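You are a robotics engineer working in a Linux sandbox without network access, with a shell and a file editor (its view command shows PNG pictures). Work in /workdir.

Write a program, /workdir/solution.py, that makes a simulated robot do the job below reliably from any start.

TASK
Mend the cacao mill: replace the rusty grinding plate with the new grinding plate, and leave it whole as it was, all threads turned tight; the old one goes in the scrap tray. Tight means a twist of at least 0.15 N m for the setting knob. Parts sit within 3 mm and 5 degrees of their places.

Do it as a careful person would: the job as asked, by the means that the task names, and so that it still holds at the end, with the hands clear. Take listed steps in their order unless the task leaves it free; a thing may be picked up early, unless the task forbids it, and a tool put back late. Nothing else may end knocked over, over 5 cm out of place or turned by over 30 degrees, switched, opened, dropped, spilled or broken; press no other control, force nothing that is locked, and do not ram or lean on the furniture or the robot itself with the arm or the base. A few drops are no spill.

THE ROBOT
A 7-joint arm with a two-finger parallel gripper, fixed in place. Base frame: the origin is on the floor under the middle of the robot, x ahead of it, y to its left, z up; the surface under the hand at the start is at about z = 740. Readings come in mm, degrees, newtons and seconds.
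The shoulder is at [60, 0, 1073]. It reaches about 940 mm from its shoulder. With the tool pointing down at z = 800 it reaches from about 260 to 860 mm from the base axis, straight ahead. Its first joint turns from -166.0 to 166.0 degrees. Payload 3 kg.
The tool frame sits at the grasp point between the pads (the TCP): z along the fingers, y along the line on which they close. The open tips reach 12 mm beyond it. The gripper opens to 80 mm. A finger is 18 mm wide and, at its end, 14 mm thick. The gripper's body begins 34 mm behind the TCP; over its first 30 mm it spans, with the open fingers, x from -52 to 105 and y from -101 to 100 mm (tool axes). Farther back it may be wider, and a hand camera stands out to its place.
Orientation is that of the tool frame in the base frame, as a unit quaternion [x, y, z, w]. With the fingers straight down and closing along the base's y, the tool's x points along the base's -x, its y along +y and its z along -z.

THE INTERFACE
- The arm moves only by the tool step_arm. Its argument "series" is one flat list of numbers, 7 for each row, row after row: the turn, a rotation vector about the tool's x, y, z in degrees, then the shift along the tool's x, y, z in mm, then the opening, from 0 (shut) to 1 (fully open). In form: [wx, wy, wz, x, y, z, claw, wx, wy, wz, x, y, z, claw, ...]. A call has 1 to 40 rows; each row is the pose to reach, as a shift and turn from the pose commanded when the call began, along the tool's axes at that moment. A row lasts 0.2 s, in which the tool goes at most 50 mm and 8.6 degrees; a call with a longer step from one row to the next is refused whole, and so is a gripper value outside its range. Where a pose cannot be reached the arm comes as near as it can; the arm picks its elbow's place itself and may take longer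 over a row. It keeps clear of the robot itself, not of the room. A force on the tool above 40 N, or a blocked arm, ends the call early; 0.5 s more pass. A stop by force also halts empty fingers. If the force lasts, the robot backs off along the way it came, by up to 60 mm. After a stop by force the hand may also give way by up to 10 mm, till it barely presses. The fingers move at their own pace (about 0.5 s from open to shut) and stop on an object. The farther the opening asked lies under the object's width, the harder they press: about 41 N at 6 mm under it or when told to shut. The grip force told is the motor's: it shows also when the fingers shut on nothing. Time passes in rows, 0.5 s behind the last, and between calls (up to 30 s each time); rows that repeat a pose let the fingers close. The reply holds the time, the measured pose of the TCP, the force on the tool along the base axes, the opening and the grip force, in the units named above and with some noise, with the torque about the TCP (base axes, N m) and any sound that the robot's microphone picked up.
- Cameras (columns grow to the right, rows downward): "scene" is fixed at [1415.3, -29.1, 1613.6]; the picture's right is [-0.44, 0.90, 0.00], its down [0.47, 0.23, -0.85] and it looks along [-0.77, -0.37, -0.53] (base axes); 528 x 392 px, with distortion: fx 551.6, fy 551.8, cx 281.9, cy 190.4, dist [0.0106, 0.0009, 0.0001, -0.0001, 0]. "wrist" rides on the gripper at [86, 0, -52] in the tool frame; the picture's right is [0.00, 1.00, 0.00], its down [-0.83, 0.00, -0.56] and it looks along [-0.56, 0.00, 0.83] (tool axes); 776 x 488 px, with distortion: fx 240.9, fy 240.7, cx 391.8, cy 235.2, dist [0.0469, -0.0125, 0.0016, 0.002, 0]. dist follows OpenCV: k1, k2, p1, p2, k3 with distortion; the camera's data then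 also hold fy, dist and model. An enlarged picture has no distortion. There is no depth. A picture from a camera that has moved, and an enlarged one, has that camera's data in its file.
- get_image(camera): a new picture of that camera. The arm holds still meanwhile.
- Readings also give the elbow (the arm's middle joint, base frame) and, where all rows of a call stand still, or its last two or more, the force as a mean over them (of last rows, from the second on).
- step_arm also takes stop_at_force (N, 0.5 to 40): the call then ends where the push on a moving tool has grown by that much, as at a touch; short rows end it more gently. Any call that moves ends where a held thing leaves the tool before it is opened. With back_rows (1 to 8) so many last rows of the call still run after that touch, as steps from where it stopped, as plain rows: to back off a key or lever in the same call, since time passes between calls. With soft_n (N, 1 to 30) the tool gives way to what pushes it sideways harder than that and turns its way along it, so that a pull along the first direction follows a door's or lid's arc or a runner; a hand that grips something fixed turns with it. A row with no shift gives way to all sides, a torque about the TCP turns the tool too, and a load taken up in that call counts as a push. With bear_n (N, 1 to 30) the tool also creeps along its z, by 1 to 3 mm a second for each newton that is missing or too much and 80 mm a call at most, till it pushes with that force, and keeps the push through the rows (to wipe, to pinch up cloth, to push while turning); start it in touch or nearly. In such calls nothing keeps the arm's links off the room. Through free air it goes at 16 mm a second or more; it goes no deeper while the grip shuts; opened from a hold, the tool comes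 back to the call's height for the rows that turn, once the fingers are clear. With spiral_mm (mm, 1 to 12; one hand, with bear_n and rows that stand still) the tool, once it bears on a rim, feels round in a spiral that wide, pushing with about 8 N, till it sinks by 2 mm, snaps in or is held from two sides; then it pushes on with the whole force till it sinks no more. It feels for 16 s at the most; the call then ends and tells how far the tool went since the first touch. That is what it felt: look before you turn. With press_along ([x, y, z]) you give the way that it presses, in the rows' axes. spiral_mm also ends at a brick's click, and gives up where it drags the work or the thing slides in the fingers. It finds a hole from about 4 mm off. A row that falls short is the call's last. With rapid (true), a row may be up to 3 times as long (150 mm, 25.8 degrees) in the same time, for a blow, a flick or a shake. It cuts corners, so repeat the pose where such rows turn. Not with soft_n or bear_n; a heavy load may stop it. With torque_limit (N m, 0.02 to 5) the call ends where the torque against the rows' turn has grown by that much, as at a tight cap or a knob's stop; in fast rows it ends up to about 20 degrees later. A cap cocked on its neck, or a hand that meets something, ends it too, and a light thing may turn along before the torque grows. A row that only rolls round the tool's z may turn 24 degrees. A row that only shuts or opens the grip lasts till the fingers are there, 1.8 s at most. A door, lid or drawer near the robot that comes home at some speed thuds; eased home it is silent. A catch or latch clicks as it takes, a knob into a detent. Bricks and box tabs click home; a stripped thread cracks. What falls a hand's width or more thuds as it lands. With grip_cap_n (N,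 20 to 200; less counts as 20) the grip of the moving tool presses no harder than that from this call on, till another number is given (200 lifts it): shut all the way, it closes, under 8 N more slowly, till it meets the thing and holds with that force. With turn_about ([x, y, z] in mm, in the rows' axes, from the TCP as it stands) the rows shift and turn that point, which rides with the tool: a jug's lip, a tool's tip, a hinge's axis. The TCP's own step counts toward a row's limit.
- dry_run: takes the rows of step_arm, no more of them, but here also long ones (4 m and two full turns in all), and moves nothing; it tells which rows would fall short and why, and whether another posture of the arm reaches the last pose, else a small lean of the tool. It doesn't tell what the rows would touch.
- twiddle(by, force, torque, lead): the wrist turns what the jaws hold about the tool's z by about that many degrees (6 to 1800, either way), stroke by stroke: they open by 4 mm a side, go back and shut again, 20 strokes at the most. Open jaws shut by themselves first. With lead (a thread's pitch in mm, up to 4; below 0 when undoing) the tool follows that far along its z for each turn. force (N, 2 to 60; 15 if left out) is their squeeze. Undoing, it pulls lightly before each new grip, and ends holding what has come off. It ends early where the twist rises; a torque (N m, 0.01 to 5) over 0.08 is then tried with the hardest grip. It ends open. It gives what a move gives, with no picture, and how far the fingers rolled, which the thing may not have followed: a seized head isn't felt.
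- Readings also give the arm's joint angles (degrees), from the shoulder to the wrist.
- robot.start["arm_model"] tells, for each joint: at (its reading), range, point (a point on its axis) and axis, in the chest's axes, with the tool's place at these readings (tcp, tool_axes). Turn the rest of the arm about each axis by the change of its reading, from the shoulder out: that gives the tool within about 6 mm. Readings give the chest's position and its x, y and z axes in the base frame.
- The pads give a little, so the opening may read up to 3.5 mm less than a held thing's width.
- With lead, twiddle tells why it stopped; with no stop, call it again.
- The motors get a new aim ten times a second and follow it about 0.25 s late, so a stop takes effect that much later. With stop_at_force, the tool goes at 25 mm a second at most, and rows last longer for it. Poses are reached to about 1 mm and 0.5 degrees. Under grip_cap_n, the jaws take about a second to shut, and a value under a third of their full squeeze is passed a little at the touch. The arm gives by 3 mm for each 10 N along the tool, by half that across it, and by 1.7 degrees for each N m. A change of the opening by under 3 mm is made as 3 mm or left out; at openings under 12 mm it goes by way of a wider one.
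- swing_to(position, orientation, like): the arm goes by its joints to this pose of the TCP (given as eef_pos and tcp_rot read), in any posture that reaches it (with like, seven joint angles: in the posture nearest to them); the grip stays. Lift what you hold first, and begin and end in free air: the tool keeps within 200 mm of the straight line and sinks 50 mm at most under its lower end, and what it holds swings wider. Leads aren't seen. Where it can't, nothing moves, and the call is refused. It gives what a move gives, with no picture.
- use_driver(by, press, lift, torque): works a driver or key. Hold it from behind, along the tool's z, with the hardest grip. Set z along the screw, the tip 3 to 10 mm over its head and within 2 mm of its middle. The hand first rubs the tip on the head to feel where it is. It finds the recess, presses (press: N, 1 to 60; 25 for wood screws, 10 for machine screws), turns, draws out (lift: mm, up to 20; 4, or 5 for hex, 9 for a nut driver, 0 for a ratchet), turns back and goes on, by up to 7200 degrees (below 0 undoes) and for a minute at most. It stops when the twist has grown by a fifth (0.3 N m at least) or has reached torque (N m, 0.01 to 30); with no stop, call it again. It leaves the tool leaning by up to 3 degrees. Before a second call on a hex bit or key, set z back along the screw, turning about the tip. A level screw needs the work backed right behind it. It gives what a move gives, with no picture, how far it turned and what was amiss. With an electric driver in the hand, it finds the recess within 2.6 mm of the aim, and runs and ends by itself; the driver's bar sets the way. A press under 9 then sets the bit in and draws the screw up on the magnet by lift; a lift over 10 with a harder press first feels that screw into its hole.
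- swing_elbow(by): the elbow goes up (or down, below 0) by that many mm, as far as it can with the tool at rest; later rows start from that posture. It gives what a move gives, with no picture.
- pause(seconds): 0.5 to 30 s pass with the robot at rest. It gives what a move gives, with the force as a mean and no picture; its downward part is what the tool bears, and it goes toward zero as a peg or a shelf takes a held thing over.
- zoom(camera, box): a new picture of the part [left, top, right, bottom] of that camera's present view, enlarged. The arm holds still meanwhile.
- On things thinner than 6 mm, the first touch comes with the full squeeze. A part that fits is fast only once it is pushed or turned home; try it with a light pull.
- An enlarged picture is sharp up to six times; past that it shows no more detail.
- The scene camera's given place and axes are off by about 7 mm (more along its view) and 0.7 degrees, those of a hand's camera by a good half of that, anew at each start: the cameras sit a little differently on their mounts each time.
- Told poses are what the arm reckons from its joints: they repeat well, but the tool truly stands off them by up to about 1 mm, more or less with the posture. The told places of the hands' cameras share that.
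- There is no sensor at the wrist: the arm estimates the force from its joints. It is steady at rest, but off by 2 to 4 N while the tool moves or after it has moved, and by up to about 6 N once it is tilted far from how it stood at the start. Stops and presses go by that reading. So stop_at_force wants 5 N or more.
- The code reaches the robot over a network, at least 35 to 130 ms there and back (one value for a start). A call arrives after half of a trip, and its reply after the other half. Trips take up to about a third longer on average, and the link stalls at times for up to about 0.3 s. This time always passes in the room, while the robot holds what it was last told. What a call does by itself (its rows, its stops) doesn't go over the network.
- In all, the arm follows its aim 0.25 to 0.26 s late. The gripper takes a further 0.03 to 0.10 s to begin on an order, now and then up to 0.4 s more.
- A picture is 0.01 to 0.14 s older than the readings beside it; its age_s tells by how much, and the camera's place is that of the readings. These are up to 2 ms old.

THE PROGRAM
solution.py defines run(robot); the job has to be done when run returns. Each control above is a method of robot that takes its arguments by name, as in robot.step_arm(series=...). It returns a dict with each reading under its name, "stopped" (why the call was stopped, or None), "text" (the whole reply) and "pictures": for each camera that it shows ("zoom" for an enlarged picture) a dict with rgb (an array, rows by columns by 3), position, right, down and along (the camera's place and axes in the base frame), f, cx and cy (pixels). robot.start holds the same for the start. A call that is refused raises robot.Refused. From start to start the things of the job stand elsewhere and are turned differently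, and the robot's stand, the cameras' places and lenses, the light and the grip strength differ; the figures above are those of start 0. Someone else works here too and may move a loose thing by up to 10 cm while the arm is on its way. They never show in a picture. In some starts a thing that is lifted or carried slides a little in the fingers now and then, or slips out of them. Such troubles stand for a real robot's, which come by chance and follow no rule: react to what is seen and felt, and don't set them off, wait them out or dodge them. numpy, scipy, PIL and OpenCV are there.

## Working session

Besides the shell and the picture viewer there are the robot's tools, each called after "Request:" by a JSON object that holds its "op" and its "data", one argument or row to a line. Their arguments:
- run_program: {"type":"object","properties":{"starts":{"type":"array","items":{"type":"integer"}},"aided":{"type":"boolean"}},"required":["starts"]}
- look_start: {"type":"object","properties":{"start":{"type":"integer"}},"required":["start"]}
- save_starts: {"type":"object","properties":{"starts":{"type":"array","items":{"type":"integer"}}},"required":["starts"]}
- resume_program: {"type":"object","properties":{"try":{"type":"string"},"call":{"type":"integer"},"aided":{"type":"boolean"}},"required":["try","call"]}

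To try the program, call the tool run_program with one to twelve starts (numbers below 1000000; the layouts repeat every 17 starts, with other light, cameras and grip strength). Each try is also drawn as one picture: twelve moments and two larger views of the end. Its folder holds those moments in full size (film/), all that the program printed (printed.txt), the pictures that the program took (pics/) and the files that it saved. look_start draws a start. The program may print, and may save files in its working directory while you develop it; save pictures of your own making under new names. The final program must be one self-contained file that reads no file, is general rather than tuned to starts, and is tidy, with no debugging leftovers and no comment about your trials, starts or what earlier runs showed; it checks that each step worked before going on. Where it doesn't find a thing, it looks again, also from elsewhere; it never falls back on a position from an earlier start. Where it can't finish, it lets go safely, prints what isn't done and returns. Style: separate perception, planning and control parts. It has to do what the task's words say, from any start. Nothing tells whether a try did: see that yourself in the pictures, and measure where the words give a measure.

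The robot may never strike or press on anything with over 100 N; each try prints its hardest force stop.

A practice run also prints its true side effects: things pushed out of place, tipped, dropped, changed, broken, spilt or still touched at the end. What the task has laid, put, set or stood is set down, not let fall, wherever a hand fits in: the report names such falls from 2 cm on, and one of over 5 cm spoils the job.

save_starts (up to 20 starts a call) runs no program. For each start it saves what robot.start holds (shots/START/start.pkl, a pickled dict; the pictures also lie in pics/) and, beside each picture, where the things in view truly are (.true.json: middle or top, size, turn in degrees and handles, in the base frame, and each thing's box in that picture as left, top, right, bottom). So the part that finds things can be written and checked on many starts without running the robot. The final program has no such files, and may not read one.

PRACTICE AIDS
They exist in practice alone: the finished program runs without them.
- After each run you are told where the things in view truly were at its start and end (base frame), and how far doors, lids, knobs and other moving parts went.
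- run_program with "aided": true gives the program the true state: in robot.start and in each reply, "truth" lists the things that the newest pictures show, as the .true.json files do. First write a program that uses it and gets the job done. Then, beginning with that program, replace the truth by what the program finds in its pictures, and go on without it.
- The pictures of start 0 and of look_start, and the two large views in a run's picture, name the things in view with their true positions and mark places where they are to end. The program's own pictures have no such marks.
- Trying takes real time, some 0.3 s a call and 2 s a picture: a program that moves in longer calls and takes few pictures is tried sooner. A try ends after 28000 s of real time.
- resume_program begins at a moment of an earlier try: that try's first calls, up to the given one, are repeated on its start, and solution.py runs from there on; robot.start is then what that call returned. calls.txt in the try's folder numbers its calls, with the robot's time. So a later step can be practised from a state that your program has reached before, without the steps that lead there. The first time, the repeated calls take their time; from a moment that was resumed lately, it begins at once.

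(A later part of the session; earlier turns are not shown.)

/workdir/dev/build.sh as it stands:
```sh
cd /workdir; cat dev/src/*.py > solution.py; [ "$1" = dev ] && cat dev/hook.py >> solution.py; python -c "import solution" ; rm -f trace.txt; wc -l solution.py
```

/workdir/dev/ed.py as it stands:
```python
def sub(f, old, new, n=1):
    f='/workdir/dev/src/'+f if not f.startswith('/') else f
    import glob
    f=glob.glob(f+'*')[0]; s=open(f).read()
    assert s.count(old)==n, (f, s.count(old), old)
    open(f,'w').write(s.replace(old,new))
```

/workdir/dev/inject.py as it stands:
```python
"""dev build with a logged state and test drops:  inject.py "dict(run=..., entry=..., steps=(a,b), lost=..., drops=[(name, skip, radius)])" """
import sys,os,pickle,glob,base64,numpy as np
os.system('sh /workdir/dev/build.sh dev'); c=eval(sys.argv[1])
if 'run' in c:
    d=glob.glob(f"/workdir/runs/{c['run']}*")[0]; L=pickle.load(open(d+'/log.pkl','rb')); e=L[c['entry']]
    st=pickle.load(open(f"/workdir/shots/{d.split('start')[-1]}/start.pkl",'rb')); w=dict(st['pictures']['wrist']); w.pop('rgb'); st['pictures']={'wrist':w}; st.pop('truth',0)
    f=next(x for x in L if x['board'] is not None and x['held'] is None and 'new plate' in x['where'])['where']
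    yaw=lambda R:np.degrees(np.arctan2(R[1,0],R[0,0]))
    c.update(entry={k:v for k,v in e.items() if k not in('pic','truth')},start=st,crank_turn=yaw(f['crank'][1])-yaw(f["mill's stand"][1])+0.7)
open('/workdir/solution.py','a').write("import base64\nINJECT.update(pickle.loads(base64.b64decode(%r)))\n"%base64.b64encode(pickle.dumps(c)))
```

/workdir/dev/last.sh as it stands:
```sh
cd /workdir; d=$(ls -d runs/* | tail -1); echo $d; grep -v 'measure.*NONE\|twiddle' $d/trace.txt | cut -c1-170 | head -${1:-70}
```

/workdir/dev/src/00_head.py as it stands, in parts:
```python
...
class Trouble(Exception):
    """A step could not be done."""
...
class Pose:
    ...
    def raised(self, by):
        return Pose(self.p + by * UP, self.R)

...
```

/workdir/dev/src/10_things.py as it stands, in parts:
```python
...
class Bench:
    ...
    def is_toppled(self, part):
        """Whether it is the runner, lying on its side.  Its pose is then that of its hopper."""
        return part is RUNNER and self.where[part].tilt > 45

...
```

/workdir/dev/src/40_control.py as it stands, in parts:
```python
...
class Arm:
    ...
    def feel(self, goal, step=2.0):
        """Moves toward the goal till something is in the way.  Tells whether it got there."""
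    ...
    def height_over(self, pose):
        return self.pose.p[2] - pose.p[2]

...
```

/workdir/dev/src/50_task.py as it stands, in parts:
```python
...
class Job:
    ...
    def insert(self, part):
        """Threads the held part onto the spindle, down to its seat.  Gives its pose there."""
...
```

```bash
cd /workdir; sed -n 1,290p dev/src/20_perception.py
```

```text
# =================================================================================================
# Perception: things are spotted by their colours, and measured by laying their outlines on the
# edges in an enlarged picture.  A fit's `support` is the share of the outline that is borne out.
# =================================================================================================

class View:
    """A picture with its camera.  `mount` corrects the place that is told for the camera."""

    def __init__(self, picture, mount=Pose(), near=(), cast=(0, 0)):
        axes = np.column_stack([picture["right"], picture["down"], picture["along"]])
        self.camera = Pose(picture["position"], Rotation.from_matrix(axes).as_matrix()) @ mount
        self.focal = np.array([picture["f"], picture.get("fy", picture["f"])])
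        self.centre = np.array([picture["cx"], picture["cy"]])
        self.distortion = np.array(picture.get("dist", np.zeros(5)), float)
        self.rgb = picture["rgb"]
        self.size = np.array(self.rgb.shape[1::-1])
        self.near = list(near)      # solids of the hand that are in the way
        self.cast = cast            # the camera's tint, to be taken off the hues

    def pixels(self, local):
        """Where points, given in the camera's frame, appear."""
        x, y = np.moveaxis(local[..., :2] / np.maximum(local[..., 2:], 1e-3), -1, 0)
        k1, k2, p1, p2, _ = self.distortion
        r2 = np.minimum(x * x + y * y, 4.0)
        bulge = 1 + k1 * r2 + k2 * r2 * r2
        bent = [x * bulge + 2 * p1 * x * y + p2 * (r2 + 2 * x * x),
                y * bulge + 2 * p2 * x * y + p1 * (r2 + 2 * y * y)]
        return np.stack(bent, axis=-1) * self.focal + self.centre

    def project(self, points):
        return self.pixels(self.camera.inverse() @ points)

    def holds(self, pixels, border=2):
        return ((pixels > border) & (pixels < self.size - 1 - border)).all(axis=-1)

    def hides(self, points, solids):
        """Which points have the hand or one of the solids between them and the camera."""
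        sight = (self.camera.p - points)[:, None]
        by_point = points[:, None] + np.linspace(0, 14.5, 60)[:, None] ** 2 * unit(sight)
        by_camera = self.camera.p - np.linspace(0, 0.5, 25)[:, None] * sight
        hidden = np.zeros(len(points), bool)
        for solid in (*solids, *self.near):
            hidden[~hidden] = solid.distance(by_point[~hidden]).min(axis=1) < -0.05
        for solid in self.near:
            hidden[~hidden] = solid.distance(by_camera[~hidden]).min(axis=1) < 1.0
        return hidden

    def colours(self, points):
        """The tones at rows of points, and whether each point is in sight."""
        local = self.camera.inverse() @ points
        pixels = self.pixels(local)
        shown = self.holds(pixels) & (local[..., 2] > 25)
        shown &= self.sample(self.hand_mask, pixels) == 0
        return self.sample(self.tones, pixels) - np.float32([0, *self.cast]), shown

    def share_seen(self, points, solids=()):
        _, shown = self.colours(points[None])
        return (shown[0] & ~self.hides(points, solids)).mean()

    def hue(self, points):
        """The usual hue at the points that are in sight."""
        tones, shown = self.colours(points[None])
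        return np.median((tones[shown] if shown.any() else tones[0])[:, 1:], axis=0)

    def shows_wood(self, points, tolerance):
        """For rows of points: whether each one shows bare wood, and whether it is in sight."""
        tones, shown = self.colours(points)
        return shown & (np.linalg.norm(tones[..., 1:] - WOOD, axis=-1) < tolerance), shown

    @staticmethod
    def sample(image, pixels):
        pixels = pixels.astype(np.float32)
        return cv2.remap(image, pixels[..., 0], pixels[..., 1], cv2.INTER_LINEAR,
                         borderMode=cv2.BORDER_REPLICATE)

    def hand_mask(self):
        mask = np.zeros(self.rgb.shape[:2], np.uint8)
        for solid in self.near:
            local = self.camera.inverse() @ solid.corners()
            pixels = local[:, :2] / np.maximum(local[:, 2:], 3) * self.focal + self.centre
            cv2.fillConvexPoly(mask, cv2.convexHull(pixels.round().astype(np.int32)), 1)
        return mask

    def tones(self):
        """Lightness and two hues, as logarithms, so that shade leaves the hues alone."""
        logs = cv2.GaussianBlur(np.log(self.rgb.astype(np.float32) + 15), (0, 0), 1.1)
        return logs @ np.float32([[1 / 3, 1, 0], [1 / 3, -1, -1], [1 / 3, 0, 1]])

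    def slopes(self):
        """How the tones change along the picture's x and y."""
        weighted = self.tones * np.float32([1.0, 1.8, 1.5])
        return [cv2.Sobel(weighted, -1, *order, scale=1 / 8) for order in ((1, 0), (0, 1))]

    def edges_near(self, across, pixels):
        """A map of the edges that lie square to a direction, spread by so many pixels."""
        by_x, by_y = self.slopes
        cos, sin, _ = np.float32(heading(across))
        rise = np.linalg.norm(by_x * cos + by_y * sin, axis=-1)
        along = np.linalg.norm(by_y * cos - by_x * sin, axis=-1)
        strength = np.maximum(rise - 1.5 * along - 0.008, 0)
        strength = cv2.GaussianBlur(strength / (strength + 0.02), (0, 0), 1.0)
        strength = cv2.dilate(strength, np.ones((round(1.5 * pixels),) * 2))
        return cv2.GaussianBlur(strength, (0, 0), pixels / 2)


class Trace:
    """The picture's edges that run beside the expected outline of a thing."""

    PEAKS = 5       # the edges that are kept for each point of the outline

    def __init__(self, view, thing, local, others, reach):
        """`local` is the thing's pose in the camera's frame; `reach` how far to look, in mm."""
        pose = view.camera @ local
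        points, tangents = thing.outline(local.inverse().p)
        seen = view.holds(view.pixels(local @ points)) & ((local @ points)[:, 2] > 25)
        seen[seen] = ~view.hides(pose @ points[seen], [*thing.placed(pose), *others])
        self.view, self.points, tangents = view, points[seen], tangents[seen]
        self.base = view.pixels(local @ self.points)
        along = unit(view.pixels(local @ (self.points + 0.1 * tangents)) - self.base)
        self.normals = along[:, ::-1] * [1, -1]
        self.scale = view.focal[0] / (local @ self.points)[:, 2]     # pixels for a mm
        self.peaks = self.strengths = np.zeros((0, self.PEAKS))
        if reach and seen.any():
            self.find_peaks(along, reach)

    def find_peaks(self, along, reach):
        half = math.ceil(reach * self.scale.max()) + 5
        steps = np.arange(-half, half + 1.0)
        across = self.base[:, None] + steps[:, None] * self.normals[:, None]
        by_x, by_y = (sum(self.view.sample(slope, across + side * along[:, None])
                          for side in (-2, 0, 2)) / 3 for slope in self.view.slopes)
        rise, skew = (np.linalg.norm(by_x * way[:, None, :1] + by_y * way[:, None, 1:], axis=-1)
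                      for way in (self.normals, along))
        sharp = rise - cv2.morphologyEx(rise, cv2.MORPH_OPEN, np.ones((1, 11), np.uint8))
        left, middle, right = rise[:, :-2], rise[:, 1:-1], rise[:, 2:]
        is_peak = (middle > left) & (middle >= right)
        strength = np.maximum(sharp - skew - 0.004, 0)[:, 1:-1] * is_peak
        place = steps[1:-1] + 0.5 * (right - left) / np.maximum(2 * middle - left - right, 1e-6)
        strongest = np.argsort(-strength, axis=1)[:, :self.PEAKS]
        strength = np.take_along_axis(strength, strongest, axis=1)
        self.peaks = np.take_along_axis(place, strongest, axis=1) / self.scale[:, None]
        self.strengths = strength / (strength + 0.02)

    def offsets(self, local):
        """How far each outline point moves across the outline, in mm, for another pose."""
        moved = self.view.pixels(local @ self.points) - self.base
        return (moved * self.normals).sum(axis=1) / self.scale


class Fit:
    """Finds the unknowns that lay the outlines of things on the edges in the pictures.

    A sighting is (view, thing, other solids, place), where place(unknowns) gives the thing's
    pose in the camera's frame.  `spread` tells how large each unknown may be.  With `reach`, the
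    edges are first searched that far from the outline.
    """

    def __init__(self, sightings, spread, first=None, reach=None):
        self.sightings, self.spread = sightings, np.maximum(spread, 0.01)
        self.unknowns = np.zeros(len(spread)) if first is None else np.array(first, float)
        self.support = 0.0
        if reach and self.trace(reach):
            self.search(reach)
        for width in (0.9, 0.4):
            if self.trace(4 * width + 1):
                change, self.support = self.refine(np.zeros(len(spread)), (1.5 * width, width))
                self.unknowns = self.unknowns + change

    def trace(self, reach):
        """Gathers the edges near the outlines as they lie now.  Tells whether there are enough."""
        traces, slopes = [], []
        for view, thing, others, place in self.sightings:
            trace = Trace(view, thing, place(self.unknowns), others, reach)
            traces.append(trace)
            slopes.append(np.column_stack([trace.offsets(place(self.unknowns + step)) / 0.05
                                           for step in 0.05 * np.eye(len(self.spread))]))
        self.slopes = np.vstack(slopes)
        self.peaks = np.vstack([trace.peaks for trace in traces])
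        self.strengths = np.vstack([trace.strengths for trace in traces])
        self.pixel = np.concatenate([1 / trace.scale for trace in traces])[:, None]
        return len(self.peaks) >= 20

    def agreement(self, changes, width):
        """For each change, outline point and peak: how well the peak agrees, and its miss."""
        miss = self.peaks - (changes @ self.slopes.T)[..., None]
        variance = width ** 2 + 0.5 * self.pixel ** 2
        return self.strengths * np.exp(-0.5 * miss ** 2 / variance), miss

    def search(self, reach):
        """Tries changes all over the spread, and follows the best few home."""
        changes = np.random.default_rng(0).uniform(-1, 1, (1500, len(self.spread))) * self.spread
        changes[:300] *= np.linspace(0, 1, 300)[:, None]
        width = max(0.6, reach / 10)
        scores = np.concatenate([self.agreement(part, width)[0].max(axis=2).mean(axis=1)
                                 for part in np.split(changes, 15)])
        change, _ = best(self.refine(changes[k], (width, 0.7 * width, 0.5))
                         for k in np.argsort(-scores)[:12])
        self.unknowns = self.unknowns + change

    def refine(self, change, widths):
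        """Improves a change by robust least squares.  Gives it with its support."""
        prior = np.diag(1 / self.spread ** 2)
        for width in np.repeat(widths, 4):
            agreement, miss = self.agreement(change, width)
            shares = agreement ** 2
            pull = (shares * miss).sum(axis=1) / (shares.sum(axis=1) + 1e-12)
            variance = width ** 2 + self.pixel[:, 0] ** 2
            weighted = self.slopes.T * agreement.max(axis=1) * 0.3 / variance
            change = change + np.linalg.solve(weighted @ self.slopes + prior,
                                              weighted @ pull - prior @ (self.unknowns + change))
        return change, float(self.agreement(change, 0.45)[0].max(axis=1).mean())


def best(findings):
    """Of (finding, score) pairs, the one that scores highest."""
    return max(findings, key=lambda finding: finding[1], default=(None, 0.0))


def fit_pose(view, thing, pose, spread, others, reach=None):
    back = view.camera.inverse()
    return Fit([(view, thing, others, lambda x: back @ pose.nudged(x))], spread, reach=reach)


def refit(view, thing, pose, spread, others=(), reach=None):
    """The pose near `pose` that suits the picture best, with its support."""
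    fit = fit_pose(view, thing, pose, spread, others, reach)
    return pose.nudged(fit.unknowns), fit.support


def refit_loosely(view, thing, pose, others):
    """Like refit, for a thing that may be off and tilted any way."""
    return refit(view, thing, pose, (8, 8, 8, 7, 7, 7 if thing.symmetry else 0), others, reach=9)


def best_turn(view, thing, poses, others):
    """Like refit, for a thing that may be turned any way about its axis from any of the poses."""
    spread, findings = (1, 1, 1, 0, 3 if thing is CRANK else 0, 8), []
    for pose, yaw in itertools.product(poses, np.arange(0, thing.symmetry, 10)):
        turned = pose.spun(wrap(yaw, thing.symmetry))
        fit = fit_pose(view, thing, turned, spread, others)
        evidence = (fit.support - 0.3) * math.sqrt(len(fit.peaks))
        findings.append(((turned.nudged(fit.unknowns), fit.support), evidence))
    return best(findings)[0]


def rummage(view, thing, poses, others):
    """Like refit, for a thing that lies near any of many poses and is mostly in sight."""
    middle, back = poses[0] @ thing.middle, view.camera.inverse()
    sketch = replace(thing, edges=[edge[::2] for edge in thing.edges])
    shifts = grid(np.zeros(3), 12 + 0.4 * np.ptp(thing.bounds[:, 0]), 2.5)
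    offsets = view.project(middle + shifts) - view.project(middle)
    scale = view.focal[0] / (back @ middle)[2]
    maps = np.array([view.edges_near(15 * k, 2 * scale) for k in range(12)])
    tries = []
    for pose in poses:
        trace = Trace(view, sketch, back @ pose, (), reach=0)
        ways = np.round(np.degrees(np.arctan2(*trace.normals.T[::-1])) / 15).astype(int) % 12
        x, y = np.clip(trace.base + offsets[:, None], 0, view.size - 1).astype(int).T
        scores = (maps[ways[:, None], y, x] - 0.2).sum(axis=0) / math.sqrt(len(x) + 20)
        tries.append((scores.max(), pose.shifted(shifts[scores.argmax()])))
    tries.sort(key=lambda attempt: -attempt[0])
    likely = [pose for _, pose in tries[:200] if looks_right(view, thing, pose)][:16]
    outline = dots(*thing.edges, count=60)
    return best((pose, support * min(1, 0.25 + view.share_seen(pose @ outline, others)))
                for pose, support in (refit_loosely(view, thing, pose, others) for pose in likely))


def looks_right(view, thing, pose):
    """Whether the colours bear a pose out: rust or steel on a plate, brass under the knob."""
    if thing in PLATES:
        _, face, _ = thing.marks[0]
        is_rusty = view.hue(pose @ face)[0] > 0.15
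        return is_rusty == (thing is OLD_PLATE)
    facing = pose.R[:, 2] @ unit(view.camera.p - pose.p)
    if thing is KNOB and abs(facing) > 0.5:
        end = pose @ dots(ring(9, KNOB.bounds[1, 2] if facing > 0 else 0))
        is_brass = view.hue(end)[1] < BRASS[1] / 2
        return is_brass == (facing < 0)
    return True


def likeness(view, marks, centres, yaw):
    """How well the colours suit the marks, for a level thing at each of the centres."""
    total = np.zeros(len(centres))
    for hue, inside, outside in marks:
        points = np.vstack([inside, outside]) @ turn("z", -yaw)
        tones, shown = view.colours(centres[:, None] + points)
```

```bash
cd /workdir; sed -n 291,560p dev/src/20_perception.py
```

```text
        off = np.linalg.norm(tones[..., -len(hue):] - hue, axis=-1)
        off = np.where(shown, off, np.median(off, axis=1, keepdims=True))
        has = np.sort(off[:, :len(inside)])[:, len(inside) // 4:]
        lacks = np.sort(off[:, len(inside):])[:, :len(outside) * 3 // 4]
        total += (lacks.mean(axis=1) - has.mean(axis=1)) * (shown.mean(axis=1) > 0.5)
    return total


def spot(view, marks, centres, yaws=(0,), count=4, allowed=lambda centres, yaw: True):
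    """The likeliest level poses among the centres and yaws, each with its likeness."""
    centres = centres[view.holds(view.project(centres), -60)]
    if len(centres) == 0:
        return []
    scores = np.array([likeness(view, marks, centres, yaw) * allowed(centres, yaw) for yaw in yaws])
    turns, scores = scores.argmax(axis=0), scores.max(axis=0)
    found = []
    while len(found) < count and scores.max() > 0:
        k = int(scores.argmax())
        found.append((Pose.level(centres[k], yaws[turns[k]]), float(scores[k])))
        scores[np.linalg.norm(centres - centres[k], axis=1) < 25] = 0
    return found


def blob(hue, radius):
    """The marks of a round patch."""
    return [(hue, dots(ring(0.35 * radius, 12, step=1), ring(0.7 * radius, 12, step=1)),
             dots(ring(radius + 16, 12)))]


def spot_mill(view, centres, least=0.45):
    """The rough pose of the whole mill, by its green stand and red knob; or None."""
    lift = KNOB.seat * UP
    marks = STAND.marks + [(hue, has + lift, lacks + lift) for hue, has, lacks in KNOB.marks]
    pose, score = best(spot(view, marks, centres, range(0, 90, 10), count=1))
    return pose if score > least else None


def spot_crank_turn(view, mill):
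    """Roughly how the crank on the mill is turned against the stand."""
    hubs = grid(mill.p + CRANK.seat * UP, 10, 5)
    crank, _ = best(spot(view, CRANK.marks, hubs, range(0, 360, 5)))
    return crank.yaw - mill.yaw if crank else 0.0


def spot_leaflet(view, mill, before=None):
    """The pose of the leaflet that stands facing the mill; or None."""
    def faces_mill(centres, yaw):
        across, ahead, _ = ((mill.p - centres) @ turn("z", yaw)).T
        return (ahead > 100) & (np.abs(across) < 300)

    def fitted(guess):
        pose, support = refit(view, LEAFLET, guess, (30, 30, 1, 2, 0, 10), reach=45)
        return pose, support * view.share_seen(pose @ dots(*LEAFLET.edges, count=100))

    centres = grid(mill.p - BOARD_THICKNESS * UP, 480, 15)
    spotted = spot(view, LEAFLET.marks, centres, range(0, 360, 10), allowed=faces_mill)
    guesses = [guess for guess, _ in spotted]
    if before:
        guesses.append(Pose.level(before.p, before.yaw))
    pose, support = best(map(fitted, guesses))
    return pose if support > 0.35 else None


def colour_cast(view, mill):
    """The camera's tint, from the wood round the mill."""
    return view.hue(mill @ dots(square(95, 0), count=60)) + view.cast - WOOD


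def board_edges(views, mill):
    """The edges of the patch of bare wood that the mill stands on."""
    ticks = np.arange(-600, 601, 4)
    points = mill @ np.dstack([*np.meshgrid(ticks, ticks), np.zeros((len(ticks),) * 2)])
    wood = np.any([view.shows_wood(points, 0.07)[0] for view in views], axis=0).astype(np.uint8)
    wood = cv2.morphologyEx(wood, cv2.MORPH_OPEN, np.ones((7, 7), np.uint8))
    _, patches = cv2.connectedComponents(wood)
    beside = patches[(patches > 0) & (np.linalg.norm(points - mill.p, axis=-1) < 150)]
    if len(beside) == 0:
        raise Trouble("the work board is not in sight")
    return ConvexHull(points[patches == np.bincount(beside).argmax()][:, :2]).equations


def fit_mount(views, mill, others):
    """The hand camera's true mount, the stand's pose and their support, from views all round."""
    rows, shifts = [], []
    for view in views:
        pose, support = refit(view, STAND, mill, (14, 14, 14, 0, 0, 3), others, reach=20)
        rows.append(support ** 2 * np.c_[-view.camera.R, np.eye(3)[:, :2]])
        shifts.append(support ** 2 * (pose.p - mill.p))
    rough = np.linalg.lstsq(np.vstack(rows), np.concatenate(shifts), rcond=None)[0]
    mill = mill.shifted([*rough[3:], 0])

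    def stand(x):
        return mill.nudged([*x[6:9], 0, 0, x[9]])

    def sighting(view):
        return view, STAND, others, lambda x: view.camera.nudged(x[:6]).inverse() @ stand(x)

    fit = Fit([sighting(view) for view in views], spread=[5, 5, 5, 0.6, 0.6, 0.6, 10, 10, 1, 3],
              first=[*rough[:3]] + [0] * 7)
    return Pose().nudged(fit.unknowns[:6]), stand(fit.unknowns), fit.support


def hand_solids(tool, opening):
    """The fingers and the gripper's body, as far as they block the hand camera's sight."""
    solids = [Box((-30, -101, -100), (22, 101, -33), tool)]
    for side in (-1, 1):
        finger = tool @ Pose((0, side * opening / 2, 0), np.diag([1, side, 1]))
        solids += [Box((-10, -1, -12), (11, 16, 13), finger),
                   Box((-12, 5, -22), (12, 28, 0), finger),
                   Box((-12, 14, -40), (14, 45, -15), finger)]
    return solids


class Eyes:
    """Takes pictures and finds things in them."""

    FAIRLY_SURE, SURE, VERY_SURE = 0.35, 0.45, 0.55     # supports

    def __init__(self, robot, arm, bench):
        self.robot, self.arm, self.bench = robot, arm, bench
        self.lens = View(robot.start["pictures"]["wrist"])
        self.told = arm.pose.inverse() @ self.lens.camera   # the hand's camera in the tool frame
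        self.mount, self.cast = Pose(), (0, 0)

    def view(self, picture, with_load=True):
        arm = self.arm
        near = hand_solids(arm.pose, arm.opening)
        if arm.held and with_load:
            near += arm.held.placed(arm.pose @ arm.hold)
        return View(picture, self.mount, near, self.cast)

    def scene(self):
        return View(self.robot.get_image(camera="scene")["pictures"]["scene"])

    def wide(self):
        return self.view(self.robot.get_image(camera="wrist")["pictures"]["wrist"])

    def close(self, thing, pose, slack, any_turn=False):
        """An enlarged picture of the thing at the pose, with `slack` mm to spare round it."""
        low, high = thing.bounds + [[-slack], [slack]]
        if any_turn:
            low, high = np.r_[-high[0], -high[0], low[2]], np.r_[high[0], high[0], high[2]]
        corners = Box(low, high, pose).corners()
        camera, size = self.arm.pose @ self.told @ self.mount, self.lens.size
        pixels = np.clip(self.lens.pixels(camera.inverse() @ corners), 0, size)
        half = size / 2 * np.clip((np.ptp(pixels, axis=0) / size).max() * 0.9, 1 / 6, 0.98)
        middle = np.clip((pixels.min(axis=0) + pixels.max(axis=0)) / 2, half, size - half)
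        box = [int(side) for side in (*(middle - half), *(middle + half))]
        picture = self.robot.zoom(camera="wrist", box=box)["pictures"]["zoom"]
        return self.view(picture, with_load=thing is not self.arm.held)

    def measure(self, thing, guesses, slack, any_turn=False, least=SURE):
        """The thing's pose, if it is within about `slack` mm of one of the guesses; else None."""
        view = self.close(thing, guesses[0], slack, any_turn)
        others = self.bench.obstacles(ignore=(RUNNER if thing is HOPPER else thing,))
        findings = []
        for guess in guesses:
            rock = 5 if guess.tilt > UPRIGHT else 0
            rise = 4 if rock or len(guesses) > 1 else 1
            spread = (slack, slack, 0 if thing is STAND else rise,
                      rock, 4 if thing is CRANK else rock, 7 if thing.symmetry else 0)
            findings.append(refit(view, thing, guess, spread, others, reach=1.6 * slack))
        pose, support = best(findings)
        if any_turn and thing in (*PLATES, RUNNER, CRANK):
            threaded = guesses if len(guesses) > 1 and self.bench.on_spindle(guesses[0]) else []
            pose, support = best_turn(view, thing, [pose, *threaded], others)
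        if thing in (TRAY, STAND):
            least = self.FAIRLY_SURE
        return pose if support > least and looks_right(view, thing, pose) else None

    def measure_fallen(self, part, guess, any_way=False):
        """The pose of a fallen part that lies about as guessed, or any way round there; or None."""
        bench, view = self.bench, self.close(part, guess, 30 if any_way else 10, any_way)
        others = bench.obstacles(ignore=(part,))
        if any_way:
            pose, support = best(rummage(view, shape, bench.tumbles(shape, guess.p), others)
                                 for shape in ((RUNNER, TOPPLED) if part is RUNNER else (part,)))
        else:
            shape = TOPPLED if bench.is_toppled(part) else part
            pose, support = refit_loosely(view, shape, guess, others)
        least = self.VERY_SURE if any_way else self.SURE
        if support < least or not looks_right(view, part, pose):
            return None

        # The knob's outline tells its distance poorly, but it has to lie on something.
        sight = unit(pose.p - view.camera.p)
        slide = (bench.floor(pose @ part.middle) - part.bottom(pose)) / min(sight[2], -0.1)
        return pose.shifted(slide * sight) if part is KNOB and abs(slide) < 9 else pose

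    def note(self, thing, pose):
        """Notes the thing's pose, if one was found.  Tells whether it was."""
        if pose:
            self.bench.note(thing, pose)
        return pose is not None

    def confirm(self, thing, slack=6, any_turn=False):
        """Measures a thing where it is believed to be.  Tells whether it is there."""
        guess = self.bench.where[thing]
        if thing in self.bench.fallen:
            return self.note(thing, self.measure_fallen(thing, guess))
        return self.note(thing, self.measure(thing, [guess], slack, any_turn))

    def search(self, thing, near, radius):
        """Looks for a thing on the spindle and round `near`.  Tells whether it is found."""
        bench, view = self.bench, self.wide()
        shows_turn, fallen = thing in (STAND, TRAY, CRANK), thing in bench.fallen
        step = max(5, radius / 70, thing.bounds[1, 1] / 8)
        centres = grid(np.r_[near[:2], bench.level], radius, step)
        centres = centres[bench.margins(centres).min(axis=1) > -120]
        others = bench.obstacles(ignore=bench.mill if thing is STAND else (thing,))

        def likely(marks, yaws=(0,)):
            return [guess for guess, _ in spot(view, marks, centres, yaws, count=12)
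                    if not view.hides(guess.p[None] + 15 * UP, others)[0]]

        guesses = likely(thing.marks, range(0, int(thing.symmetry), 10) if shows_turn else (0,))[:4]
        before = bench.where.get(thing, Pose())
        if thing.seat and apart(before.p, bench.where[STAND].p) < 60:
            guesses.insert(0, Pose.level(bench.where[STAND].p, before.yaw))
        elif thing in (STAND, TRAY) and thing in bench.where:
            guesses.insert(0, before)
        for guess in guesses:
            turned = wrap(guess.yaw - before.yaw, thing.symmetry) if shows_turn else 0
            rests = bench.rests(thing, Pose.level(guess.p, before.yaw + turned))
            least = self.VERY_SURE if fallen and not bench.on_spindle(guess) else self.SURE
            pose = self.measure(thing, rests, 12, any_turn=True, least=least)
            if pose and view.holds(view.project(pose @ thing.middle), 20):
                return self.note(thing, pose)
        return fallen and any(self.note(thing, self.measure_fallen(thing, guess, any_way=True))
                              for patch in thing.blobs for guess in likely(blob(*patch))[:2])

    def hopper(self, about):
        """The hopper's pose, straight or cocked on the runner's collar; or None."""
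        return self.measure(HOPPER, [about] + [about @ cocked for cocked in COCKED], 4)

    def held_part(self):
        """How the held part sits in the fingers now, or None if that can't be made out."""
        part, hold = self.arm.held, self.arm.hold
        view = self.close(part, self.arm.pose @ hold, 8)
        back, others = (self.told @ self.mount).inverse(), self.bench.obstacles()

        def slid(x):
            return Pose().nudged((*x[:3], 0, x[3], 0)) @ hold.spun(x[4])

        def fitted(pitch):
            spread = (6, 1.5, 6, pitch, 3 if part in PLATES else 0)
            return Fit([(view, part, others, lambda x: back @ slid(x))], spread, reach=12)

        straight, pitched = fitted(0), fitted(14)
        fit = pitched if pitched.support > straight.support + 0.04 else straight
        centred = fit.unknowns * (1, 0, 1, 1, 1)    # the fingers keep it in their middle
        return slid(centred) if fit.support > self.SURE else None

    def is_bare(self, part, pose):
        """Whether the board is free where the part is to stand."""
        bench, view = self.bench, self.wide()
        points = np.vstack([grid(pose @ (x, y, 0), radius + 15, 5)
                            for x, y, radius in part.footprint])
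        wood, shown = view.shows_wood(points[None], 0.15)
        shown &= ~view.hides(points, bench.obstacles()) & (bench.margins(points).min(axis=-1) > 6)
        return (shown & ~wood).sum() <= 0.1 * shown.sum()
```

```bash
cd /workdir; python dev/inject.py "dict(run='021_start115',entry=38,steps=[3,4,5,6],drops=[('runner',0,190)])"; tail -c 300 solution.py
```

```text
2258 solution.py
78qNuLrHEMtR7/wAAAAAAAAZWWMBnNsaWRlc5RdlCiJiYmJiYmJZYwDdGNwlF2UKEdAeMZmZmZmZkfAPuZmZmZmZkdAU3MzMzMzM2WMCXRvb2xfYXhlc5RdlChdlChHv/AAAAAAAABHv0BiTdLxqfxHv0BiTdLxqfxlXZQoR79AYk3S8an8Rz/wAAAAAAAAR78qNuLrHEMtZV2UKEc/QGJN0vGp/Ee/Kjbi6xxDLUe/8AAAAAAAAGVldXWMCmNyYW5rX3R1cm6UaLVouEMIkg4oUENSZsCUhpRSlHUu')))
```

Request:
{"op": "resume_program", "data": {
  "try": "runs/021_start115",
  "call": 147,
  "aided": true
}}

```text
start 115: the program ran to its end; ended at 692 s after 142 calls; force stops 0; side effects: none; picture: runs/055_start115/film.png
truly, at the start (base frame, mm): grinding plate middle [438.0, -428.0, 760.0], turned -122.0 degrees; mill runner middle [605.0, -467.0, 851.0], turned -180.0 degrees; copper hopper middle [605.0, -467.0, 850.0], turned -180.0 degrees; mill crank middle [565.0, -467.0, 898.0], turned -180.0 degrees; setting knob middle [605.0, -467.0, 905.0], turned -180.0 degrees; rusty grinding plate middle [605.0, -467.0, 806.0], turned -180.0 degrees; scrap top [415.0, -580.0, 756.0], turned -151.0 degrees
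truly, at the end (base frame, mm): grinding plate middle [438.0, -429.0, 760.0], turned -122.0 degrees; mill runner middle [357.0, -525.0, 772.0], turned 115.0 degrees; copper hopper middle [354.0, -531.0, 780.0], turned 122.0 degrees; mill crank middle [467.0, -328.0, 775.0], turned -180.0 degrees; setting knob middle [724.0, -327.0, 764.0], turned 47.0 degrees; rusty grinding plate middle [605.0, -467.0, 806.0], turned -180.0 degrees; scrap top [421.0, -617.0, 753.0], turned -137.0 degrees; scrap tray middle [421.0, -617.0, 759.0], turned -137.0 degrees; cacao mill stand middle [605.0, -467.0, 830.0], turned -180.0 degrees; cacao mill work board middle [605.0, -427.0, 746.0], turned -180.0 degrees; yellow t-shirt middle [49.0, -660.0, 768.0], its own corners (two of the hem, then the upper outer ends) [[67.0, -597.0, 742.0], [-20.0, -626.0, 742.0], [-47.0, -656.0, 741.0], [132.0, -616.0, 741.0]], the middle of its top edge [28.0, -760.0, 742.0], 20% lying open; folded teal t-shirt middle [32.0, -413.0, 771.0], turned -179.0 degrees; folded white t-shirt middle [35.0, -411.0, 750.0], turned 179.0 degrees; leaflet middle [625.0, -791.0, 873.0], turned -177.0 degrees
Setback: the runner slipped out of the fingers
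Setback: something keeps the fingers from the runner
Setback: no clear way to stand the runner up
Setback: no clear way to stand the runner up
Setback: something keeps the fingers from the runner
Setback: something keeps the fingers from the runner
Setback: something keeps the fingers from the runner
Setback: something keeps the fingers from the runner
Stopped: too many setbacks
Not done: take off the runner and hopper; put the rusty plate in the scrap tray; fit the new plate; fit the runner and hopper
```

```bash
cd /workdir; sh dev/last.sh 140; ls runs/055*; ls runs/053*; grep -v 'measure.*NONE\|twiddle' runs/053*/trace.txt | cut -c1-170 | head -40
```

```text
runs/055_start115
 372.2 FETCH runner
 372.2 PARK 
 377.6    !! None ['heard: thud'] [415.7, -455.6, 932.8] [0.4, -0.1, 0.1] [-40.1, 15.5, -12.3, 120.4, 4.9, 44.6, -54.7]
 377.6 DROPPED runner [-189.    11.8  103.3]
 379.0 TROUBLE ('the runner slipped out of the fingers',)
 379.0 BACK_OFF 
 381.7 FIND runner
 381.7   fallen {'any_way': True} runner err [-5.4 -6.3  9.9] yaw 10.7 tilt 90/105 sup 0.73 #5
 381.7 FETCH runner
 397.1   at [ 343.1 -536.6  825.8] [32. 30. -0.] q [ -72.   34.    3.  108.   38.   50. -129.] gap 103
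 397.1   fallen {} runner err [-5.1 -7.4  7.8] yaw 3.9 tilt 89/105 sup 0.80 #6
 402.2   feel False [-0.3 -0.3  6.1] [0.5 1.3 0.7]
 402.2 TROUBLE ('something keeps the fingers from the runner',)
 402.2 BACK_OFF 
 405.5 FIND runner
 405.5   fallen {'any_way': True} runner NONE true [357.0, -525.0, 772.0] yaw 115.0 tilt 105 sup 0.41 #12
 405.5   fallen {'any_way': True} runner err [122.8  56.6   5.1] yaw 5.0 tilt 100/105 sup 0.94 #13
 405.5 FETCH runner
 405.5 TROUBLE ('no clear way to stand the runner up',)
 405.5 BACK_OFF 
 428.6 FIND runner
 428.6   fallen {'any_way': True} runner err [120.7  54.2  11.8] yaw 5.0 tilt 102/105 sup 0.68 #19
 428.6 FETCH runner
 428.6 TROUBLE ('no clear way to stand the runner up',)
 428.6 BACK_OFF 
 442.9 FIND runner
 442.9   fallen {'any_way': True} runner NONE true [357.0, -525.0, 772.0] yaw 115.0 tilt 105 sup 0.34 #25
 442.9   fallen {'any_way': True} runner err [119.5  72.7  17.4] yaw 5.0 tilt 100/105 sup 0.67 #26
 442.9 FETCH runner
 471.5   at [ 485.1 -446.9  832.6] [-149.    0.    0.] q [ -3.  44. -46. 110.  43.  46.  76.] gap 83
 471.5   fallen {} runner NONE true [357.0, -525.0, 772.0] yaw 115.0 tilt 105 sup 0.06 #27
 472.6 FIND runner
 472.6   fallen {'any_way': True} runner NONE true [357.0, -525.0, 772.0] yaw 115.0 tilt 105 sup 0.34 #33
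 472.6   fallen {'any_way': True} runner err [200.  -23.5  37.3] yaw -25.9 tilt 35/105 sup 0.59 #34
 499.1   at [ 557.2 -570.7  885.3] [89. 10.  0.] q [ -49.   58.   -3.   55.    9.   75. -143.] gap 127
 499.1   fallen {} runner NONE true [357.0, -525.0, 772.0] yaw 115.0 tilt 105 sup 0.16 #35
 500.2 FIND runner
 500.2   fallen {'any_way': True} runner err [-5.5 -5.7  8.5] yaw -28.2 tilt 90/105 sup 0.66 #41
 515.9   at [ 342.5 -536.3  825.5] [32. 30. -0.] q [ -64.   34.   -5.  108.   42.   52. -131.] gap 104
 515.9   fallen {} runner err [-5.  -7.4  7.7] yaw -7.4 tilt 89/105 sup 0.80 #42
 520.7   feel False [-0.  -0.4  6.9] [1.4 1.5 1.1]
 520.7 TROUBLE ('something keeps the fingers from the runner',)
 520.7 BACK_OFF 
 524.0 FIND runner
 524.0   fallen {'any_way': True} runner NONE true [357.0, -525.0, 772.0] yaw 115.0 tilt 105 sup 0.33 #48
 524.0   fallen {'any_way': True} runner NONE true [357.0, -525.0, 772.0] yaw 115.0 tilt 105 sup 0.41 #49
 551.4   at [ 350.4 -571.6  958.7] [-120.    0.   -0.] q [-19.  33. -50. 103.  30.  58.  39.] gap 237
 551.4   fallen {'any_way': True} runner err [-4.7 -6.7  6.6] yaw 10.6 tilt 91/105 sup 0.64 #55
 551.4 FETCH runner
 570.6   at [ 343.5 -537.2  823.1] [31. 30.  0.] q [ -65.   35.   -4.  108.   43.   52. -131.] gap 104
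 570.6   fallen {} runner err [-4.8 -7.5  7.9] yaw 2.1 tilt 89/105 sup 0.81 #56
 575.6   feel False [-0.2 -0.7  6.6] [-0.2  2.9  4.9]
 575.6 TROUBLE ('something keeps the fingers from the runner',)
 575.6 BACK_OFF 
 578.9 FIND runner
 578.9   fallen {'any_way': True} runner NONE true [357.0, -525.0, 772.0] yaw 115.0 tilt 105 sup 0.42 #62
 578.9   fallen {'any_way': True} runner NONE true [357.0, -525.0, 772.0] yaw 115.0 tilt 105 sup 0.40 #63
 606.4   at [ 351.2 -572.3  958.5] [-120.    0.   -0.] q [-19.  33. -50. 103.  29.  58.  39.] gap 236
 606.4   fallen {'any_way': True} runner err [-4.6 -6.7  6.7] yaw 5.6 tilt 91/105 sup 0.64 #69
 606.4 FETCH runner
 625.8   at [ 343.9 -536.4  823.7] [31. 30.  0.] q [ -66.   35.   -2.  108.   42.   51. -130.] gap 104
 625.8   fallen {} runner err [-5.2 -7.5  7.8] yaw 6.6 tilt 89/105 sup 0.81 #70
 630.7   feel False [ 0.5 -1.4  6.7] [ 1.7 -0.3  3.5]
 630.7 TROUBLE ('something keeps the fingers from the runner',)
 630.7 BACK_OFF 
 634.0 FIND runner
 634.0   fallen {'any_way': True} runner NONE true [357.0, -525.0, 772.0] yaw 115.0 tilt 105 sup 0.52 #76
 634.0   fallen {'any_way': True} runner NONE true [357.0, -525.0, 772.0] yaw 115.0 tilt 105 sup 0.38 #77
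 661.7   at [ 350.2 -572.9  958.5] [-120.   -0.   -0.] q [-22.  32. -48. 103.  28.  58.  40.] gap 235
 661.7   fallen {'any_way': True} runner err [-4.8 -7.1  6.1] yaw 5.5 tilt 90/105 sup 0.64 #83
 661.7 FETCH runner
 681.4   at [ 342.9 -537.5  823.2] [31. 30. -0.] q [ -67.   35.   -2.  108.   41.   51. -130.] gap 104
 681.4   fallen {} runner err [-5.2 -7.6  7.7] yaw 6.4 tilt 89/105 sup 0.82 #84
 686.3   feel False [ 0.6 -0.3  7. ] [0.2 2.9 2.6]
 686.3 TROUBLE ('something keeps the fingers from the runner',)
 686.3 BACK_OFF 
 689.7 TROUBLE ('too many setbacks',)
 689.7 BACK_OFF 
 692.0 END 190.973404096
calls.txt
film
film.png
log.pkl
pics
printed.txt
rec.pkl
solution.py
trace.txt
calls.txt
film
film.png
log.pkl
pics
printed.txt
solution.py
trace.txt
 372.2 FETCH runner
 372.2 PARK 
 377.6    !! None ['heard: thud'] [415.7, -455.1, 932.9] [0.7, 0.4, -0.4] [-40.1, 15.5, -12.3, 120.4, 4.9, 44.6, -54.7]
 377.6 DROPPED runner [-189.    12.3  103.4]
 379.0 TROUBLE ('the runner slipped out of the fingers',)
 379.0 BACK_OFF 
 381.7 FIND runner
 381.7   fallen {'any_way': True} runner err [-6.7 -6.8  8.7] yaw -44.8 tilt 91/105 sup 0.73 #5
 381.7 FETCH runner
 397.6   at [ 348.3 -531.6  825.6] [31. 31.  0.] q [ -71.   34.    4.  109.   39.   49. -128.] gap 104
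 397.6   fallen {} runner err [-6.3 -7.9  8.1] yaw 29.5 tilt 90/105 sup 0.84 #6
 401.6   feel True [ 0.6 -0.2 -0. ] [ 0.5  1.6 -0.7]
 417.1   feel False [ 0.  -0.1  7.6] [-2.9  0.5  0.9]
 420.2 FIND runner
 420.2   measure runner err [ 0.1 -0.8  1.8] yaw -0.6 tilt 0/0 sup 0.60 #8
 424.1   at [ 414.4 -495.2  875.7] [47. -0.  0.] q [ -38.   26.  -16.  114.   11.   41. -108.] gap 141
 424.1   fallen {} runner err [-0.1 -1.4  1.8] yaw -1.6 tilt 1/0 sup 0.77 #9
 428.0   feel True [0.4 0.  0.1] [-1.2  0.9  1.2]
 434.4   shut 16.0 [ 0.1  0.9 -0.8]
 436.6   held runner err [ 0.1 -0.2  0.4] yaw 0.1 tilt 0/0 ('slid', array([-0.6,  0. ,  0.6]), 0.0) sup 0.80 #10
 436.6 PARK 
 439.2   at [ 284.5 -447.4  875. ] [45. -0.  0.] q [ -42.   12.  -20.  137.    7.   32. -113.] gap 217
 439.2   held runner err [-0.1 -0.7  0.4] yaw 0.1 tilt 0/1 ('slid', array([0., 0., 0.]), 0.0) sup 0.80 #12
 444.2   feel False [-0.4  0.1 16.6] [-0.8  0.5 -3.3]
 447.3   measure runner err [-0.2  0.1  1.1] yaw -0.8 tilt 0/0 sup 0.76 #13
 447.3 FETCH rusty plate
 451.7   at [ 605.1 -467.7  937. ] [ 44. -42.   0.] q [-14.  48. -25.  74. -24.  72. -68.] gap 114
 451.7   measure rusty plate err [ 0.7 -0.2  1.3] yaw -0.1 tilt 0/0 sup 0.87 #14
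 457.3   feel True [ 0.5 -0.9  0.4] [-1.7  1.   1.8]
 462.1   measure rusty plate err [ 0.1 -0.2  0.8] yaw -0.1 tilt 0/0 sup 0.88 #15
 468.7   shut 55.7 [-2.2 -0.7  0.2]
 473.1   held rusty plate err [-0.7 -0.1  0.6] yaw -0.0 tilt 0/0 ('slid', array([ 0.2,  0. , -0.6]), 0.0) sup 0.86 #16
 478.0   at [ 428.  -570.2  817.9] [ 54. -42.  -0.] q [-23.  47. -31. 102. -37.  33. -68.] gap 56
 478.0 FIND scrap tray
 478.0   measure scrap tray err [ 0.3 -0.   0.5] yaw -0.5 tilt 7/6 sup 0.68 #20
 478.0 PARK 
 484.4   at [ 284.7 -326.5  813.5] [  9. -42.  -0.] q [ -5.  24. -37. 139. -24.  51. -32.] gap 77
 484.4   held rusty plate err [-0.1  0.8  1. ] yaw -0.4 tilt 0/0 ('slid', array([-0.2,  0. ,  0.1]), 0.1) sup 0.79 #22
 489.2   feel False [-0.1  0.7 17. ] [-0.5  1.2 -1. ]
 492.3   measure rusty plate err [ 0.4 -0.3  0.4] yaw -0.6 tilt 0/0 sup 0.84 #23
```

View /workdir/runs/055_start115/film.png

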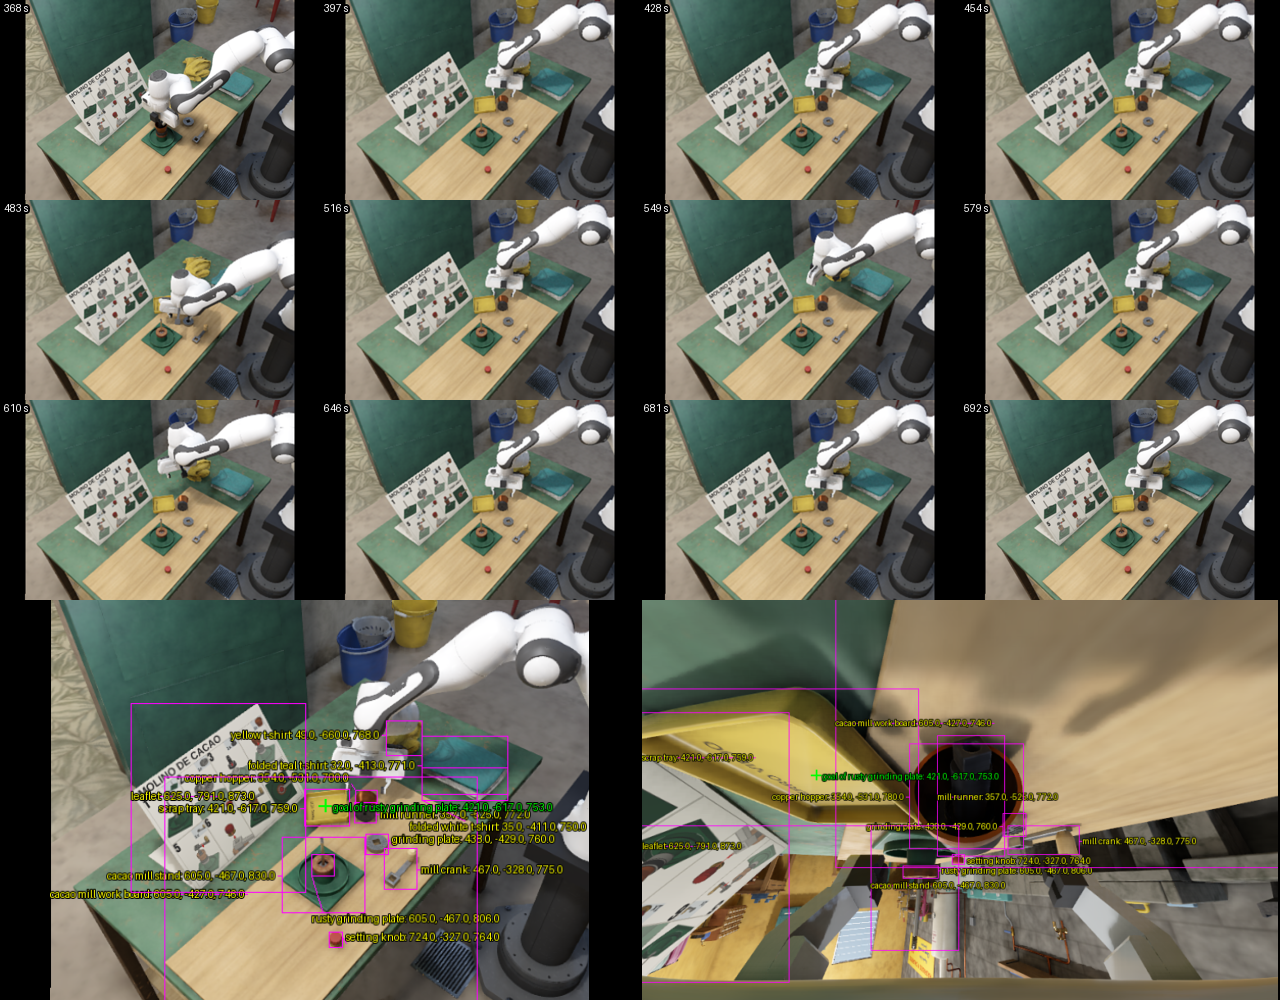

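```bash
cd /workdir; python - <<'E'
import sys; sys.path.insert(0,'dev')
from ed import sub
sub('50','''        if not arm.feel(grip, 3) and arm.height_over(grip) > 3:
            raise Trouble(f"something keeps the fingers from the {part.name}")
''','''        if not arm.feel(grip, 3) and arm.height_over(grip) > 3:
            if not bench.is_toppled(part) or arm.height_over(grip) > 12:
                raise Trouble(f"something keeps the fingers from the {part.name}")
            grip = grip.raised(arm.height_over(grip) + 2)   # the hopper is wide enough for that
''')
E
python dev/inject.py "dict(run='021_start115',entry=38,steps=[3,4,5,6],drops=[('runner',0,190)])"
```

```text
2260 solution.py
```

Request:
{"op": "resume_program", "data": {
  "try": "runs/021_start115",
  "call": 147,
  "aided": true
}}

```text
start 115: the program ran to its end; ended at 794 s after 241 calls; force stops 0; side effects: none; picture: runs/056_start115/film.png
truly, at the start (base frame, mm): grinding plate middle [438.0, -428.0, 760.0], turned -122.0 degrees; mill runner middle [605.0, -467.0, 851.0], turned -180.0 degrees; copper hopper middle [605.0, -467.0, 850.0], turned -180.0 degrees; mill crank middle [565.0, -467.0, 898.0], turned -180.0 degrees; setting knob middle [605.0, -467.0, 905.0], turned -180.0 degrees; rusty grinding plate middle [605.0, -467.0, 806.0], turned -180.0 degrees; scrap top [415.0, -580.0, 756.0], turned -151.0 degrees
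truly, at the end (base frame, mm): grinding plate middle [605.0, -467.0, 806.0], turned -180.0 degrees; mill runner middle [605.0, -467.0, 851.0], turned 91.0 degrees; copper hopper middle [603.0, -467.0, 850.0], turned 104.0 degrees; mill crank middle [467.0, -328.0, 775.0], turned -180.0 degrees; setting knob middle [724.0, -327.0, 764.0], turned 47.0 degrees; rusty grinding plate middle [441.0, -614.0, 762.0], turned 171.0 degrees; scrap top [428.0, -623.0, 753.0], turned -142.0 degrees; cacao mill stand middle [605.0, -467.0, 830.0], turned -180.0 degrees; cacao mill work board middle [605.0, -427.0, 746.0], turned -180.0 degrees; scrap tray middle [428.0, -623.0, 759.0], turned -142.0 degrees; leaflet middle [625.0, -792.0, 873.0], turned -177.0 degrees
Setback: the runner slipped out of the fingers
Setback: no clear way to stand the runner up
Setback: no clear way to stand the runner up
Done: take off the runner and hopper
Done: put the rusty plate in the scrap tray
Done: fit the new plate
Done: fit the runner and hopper
```

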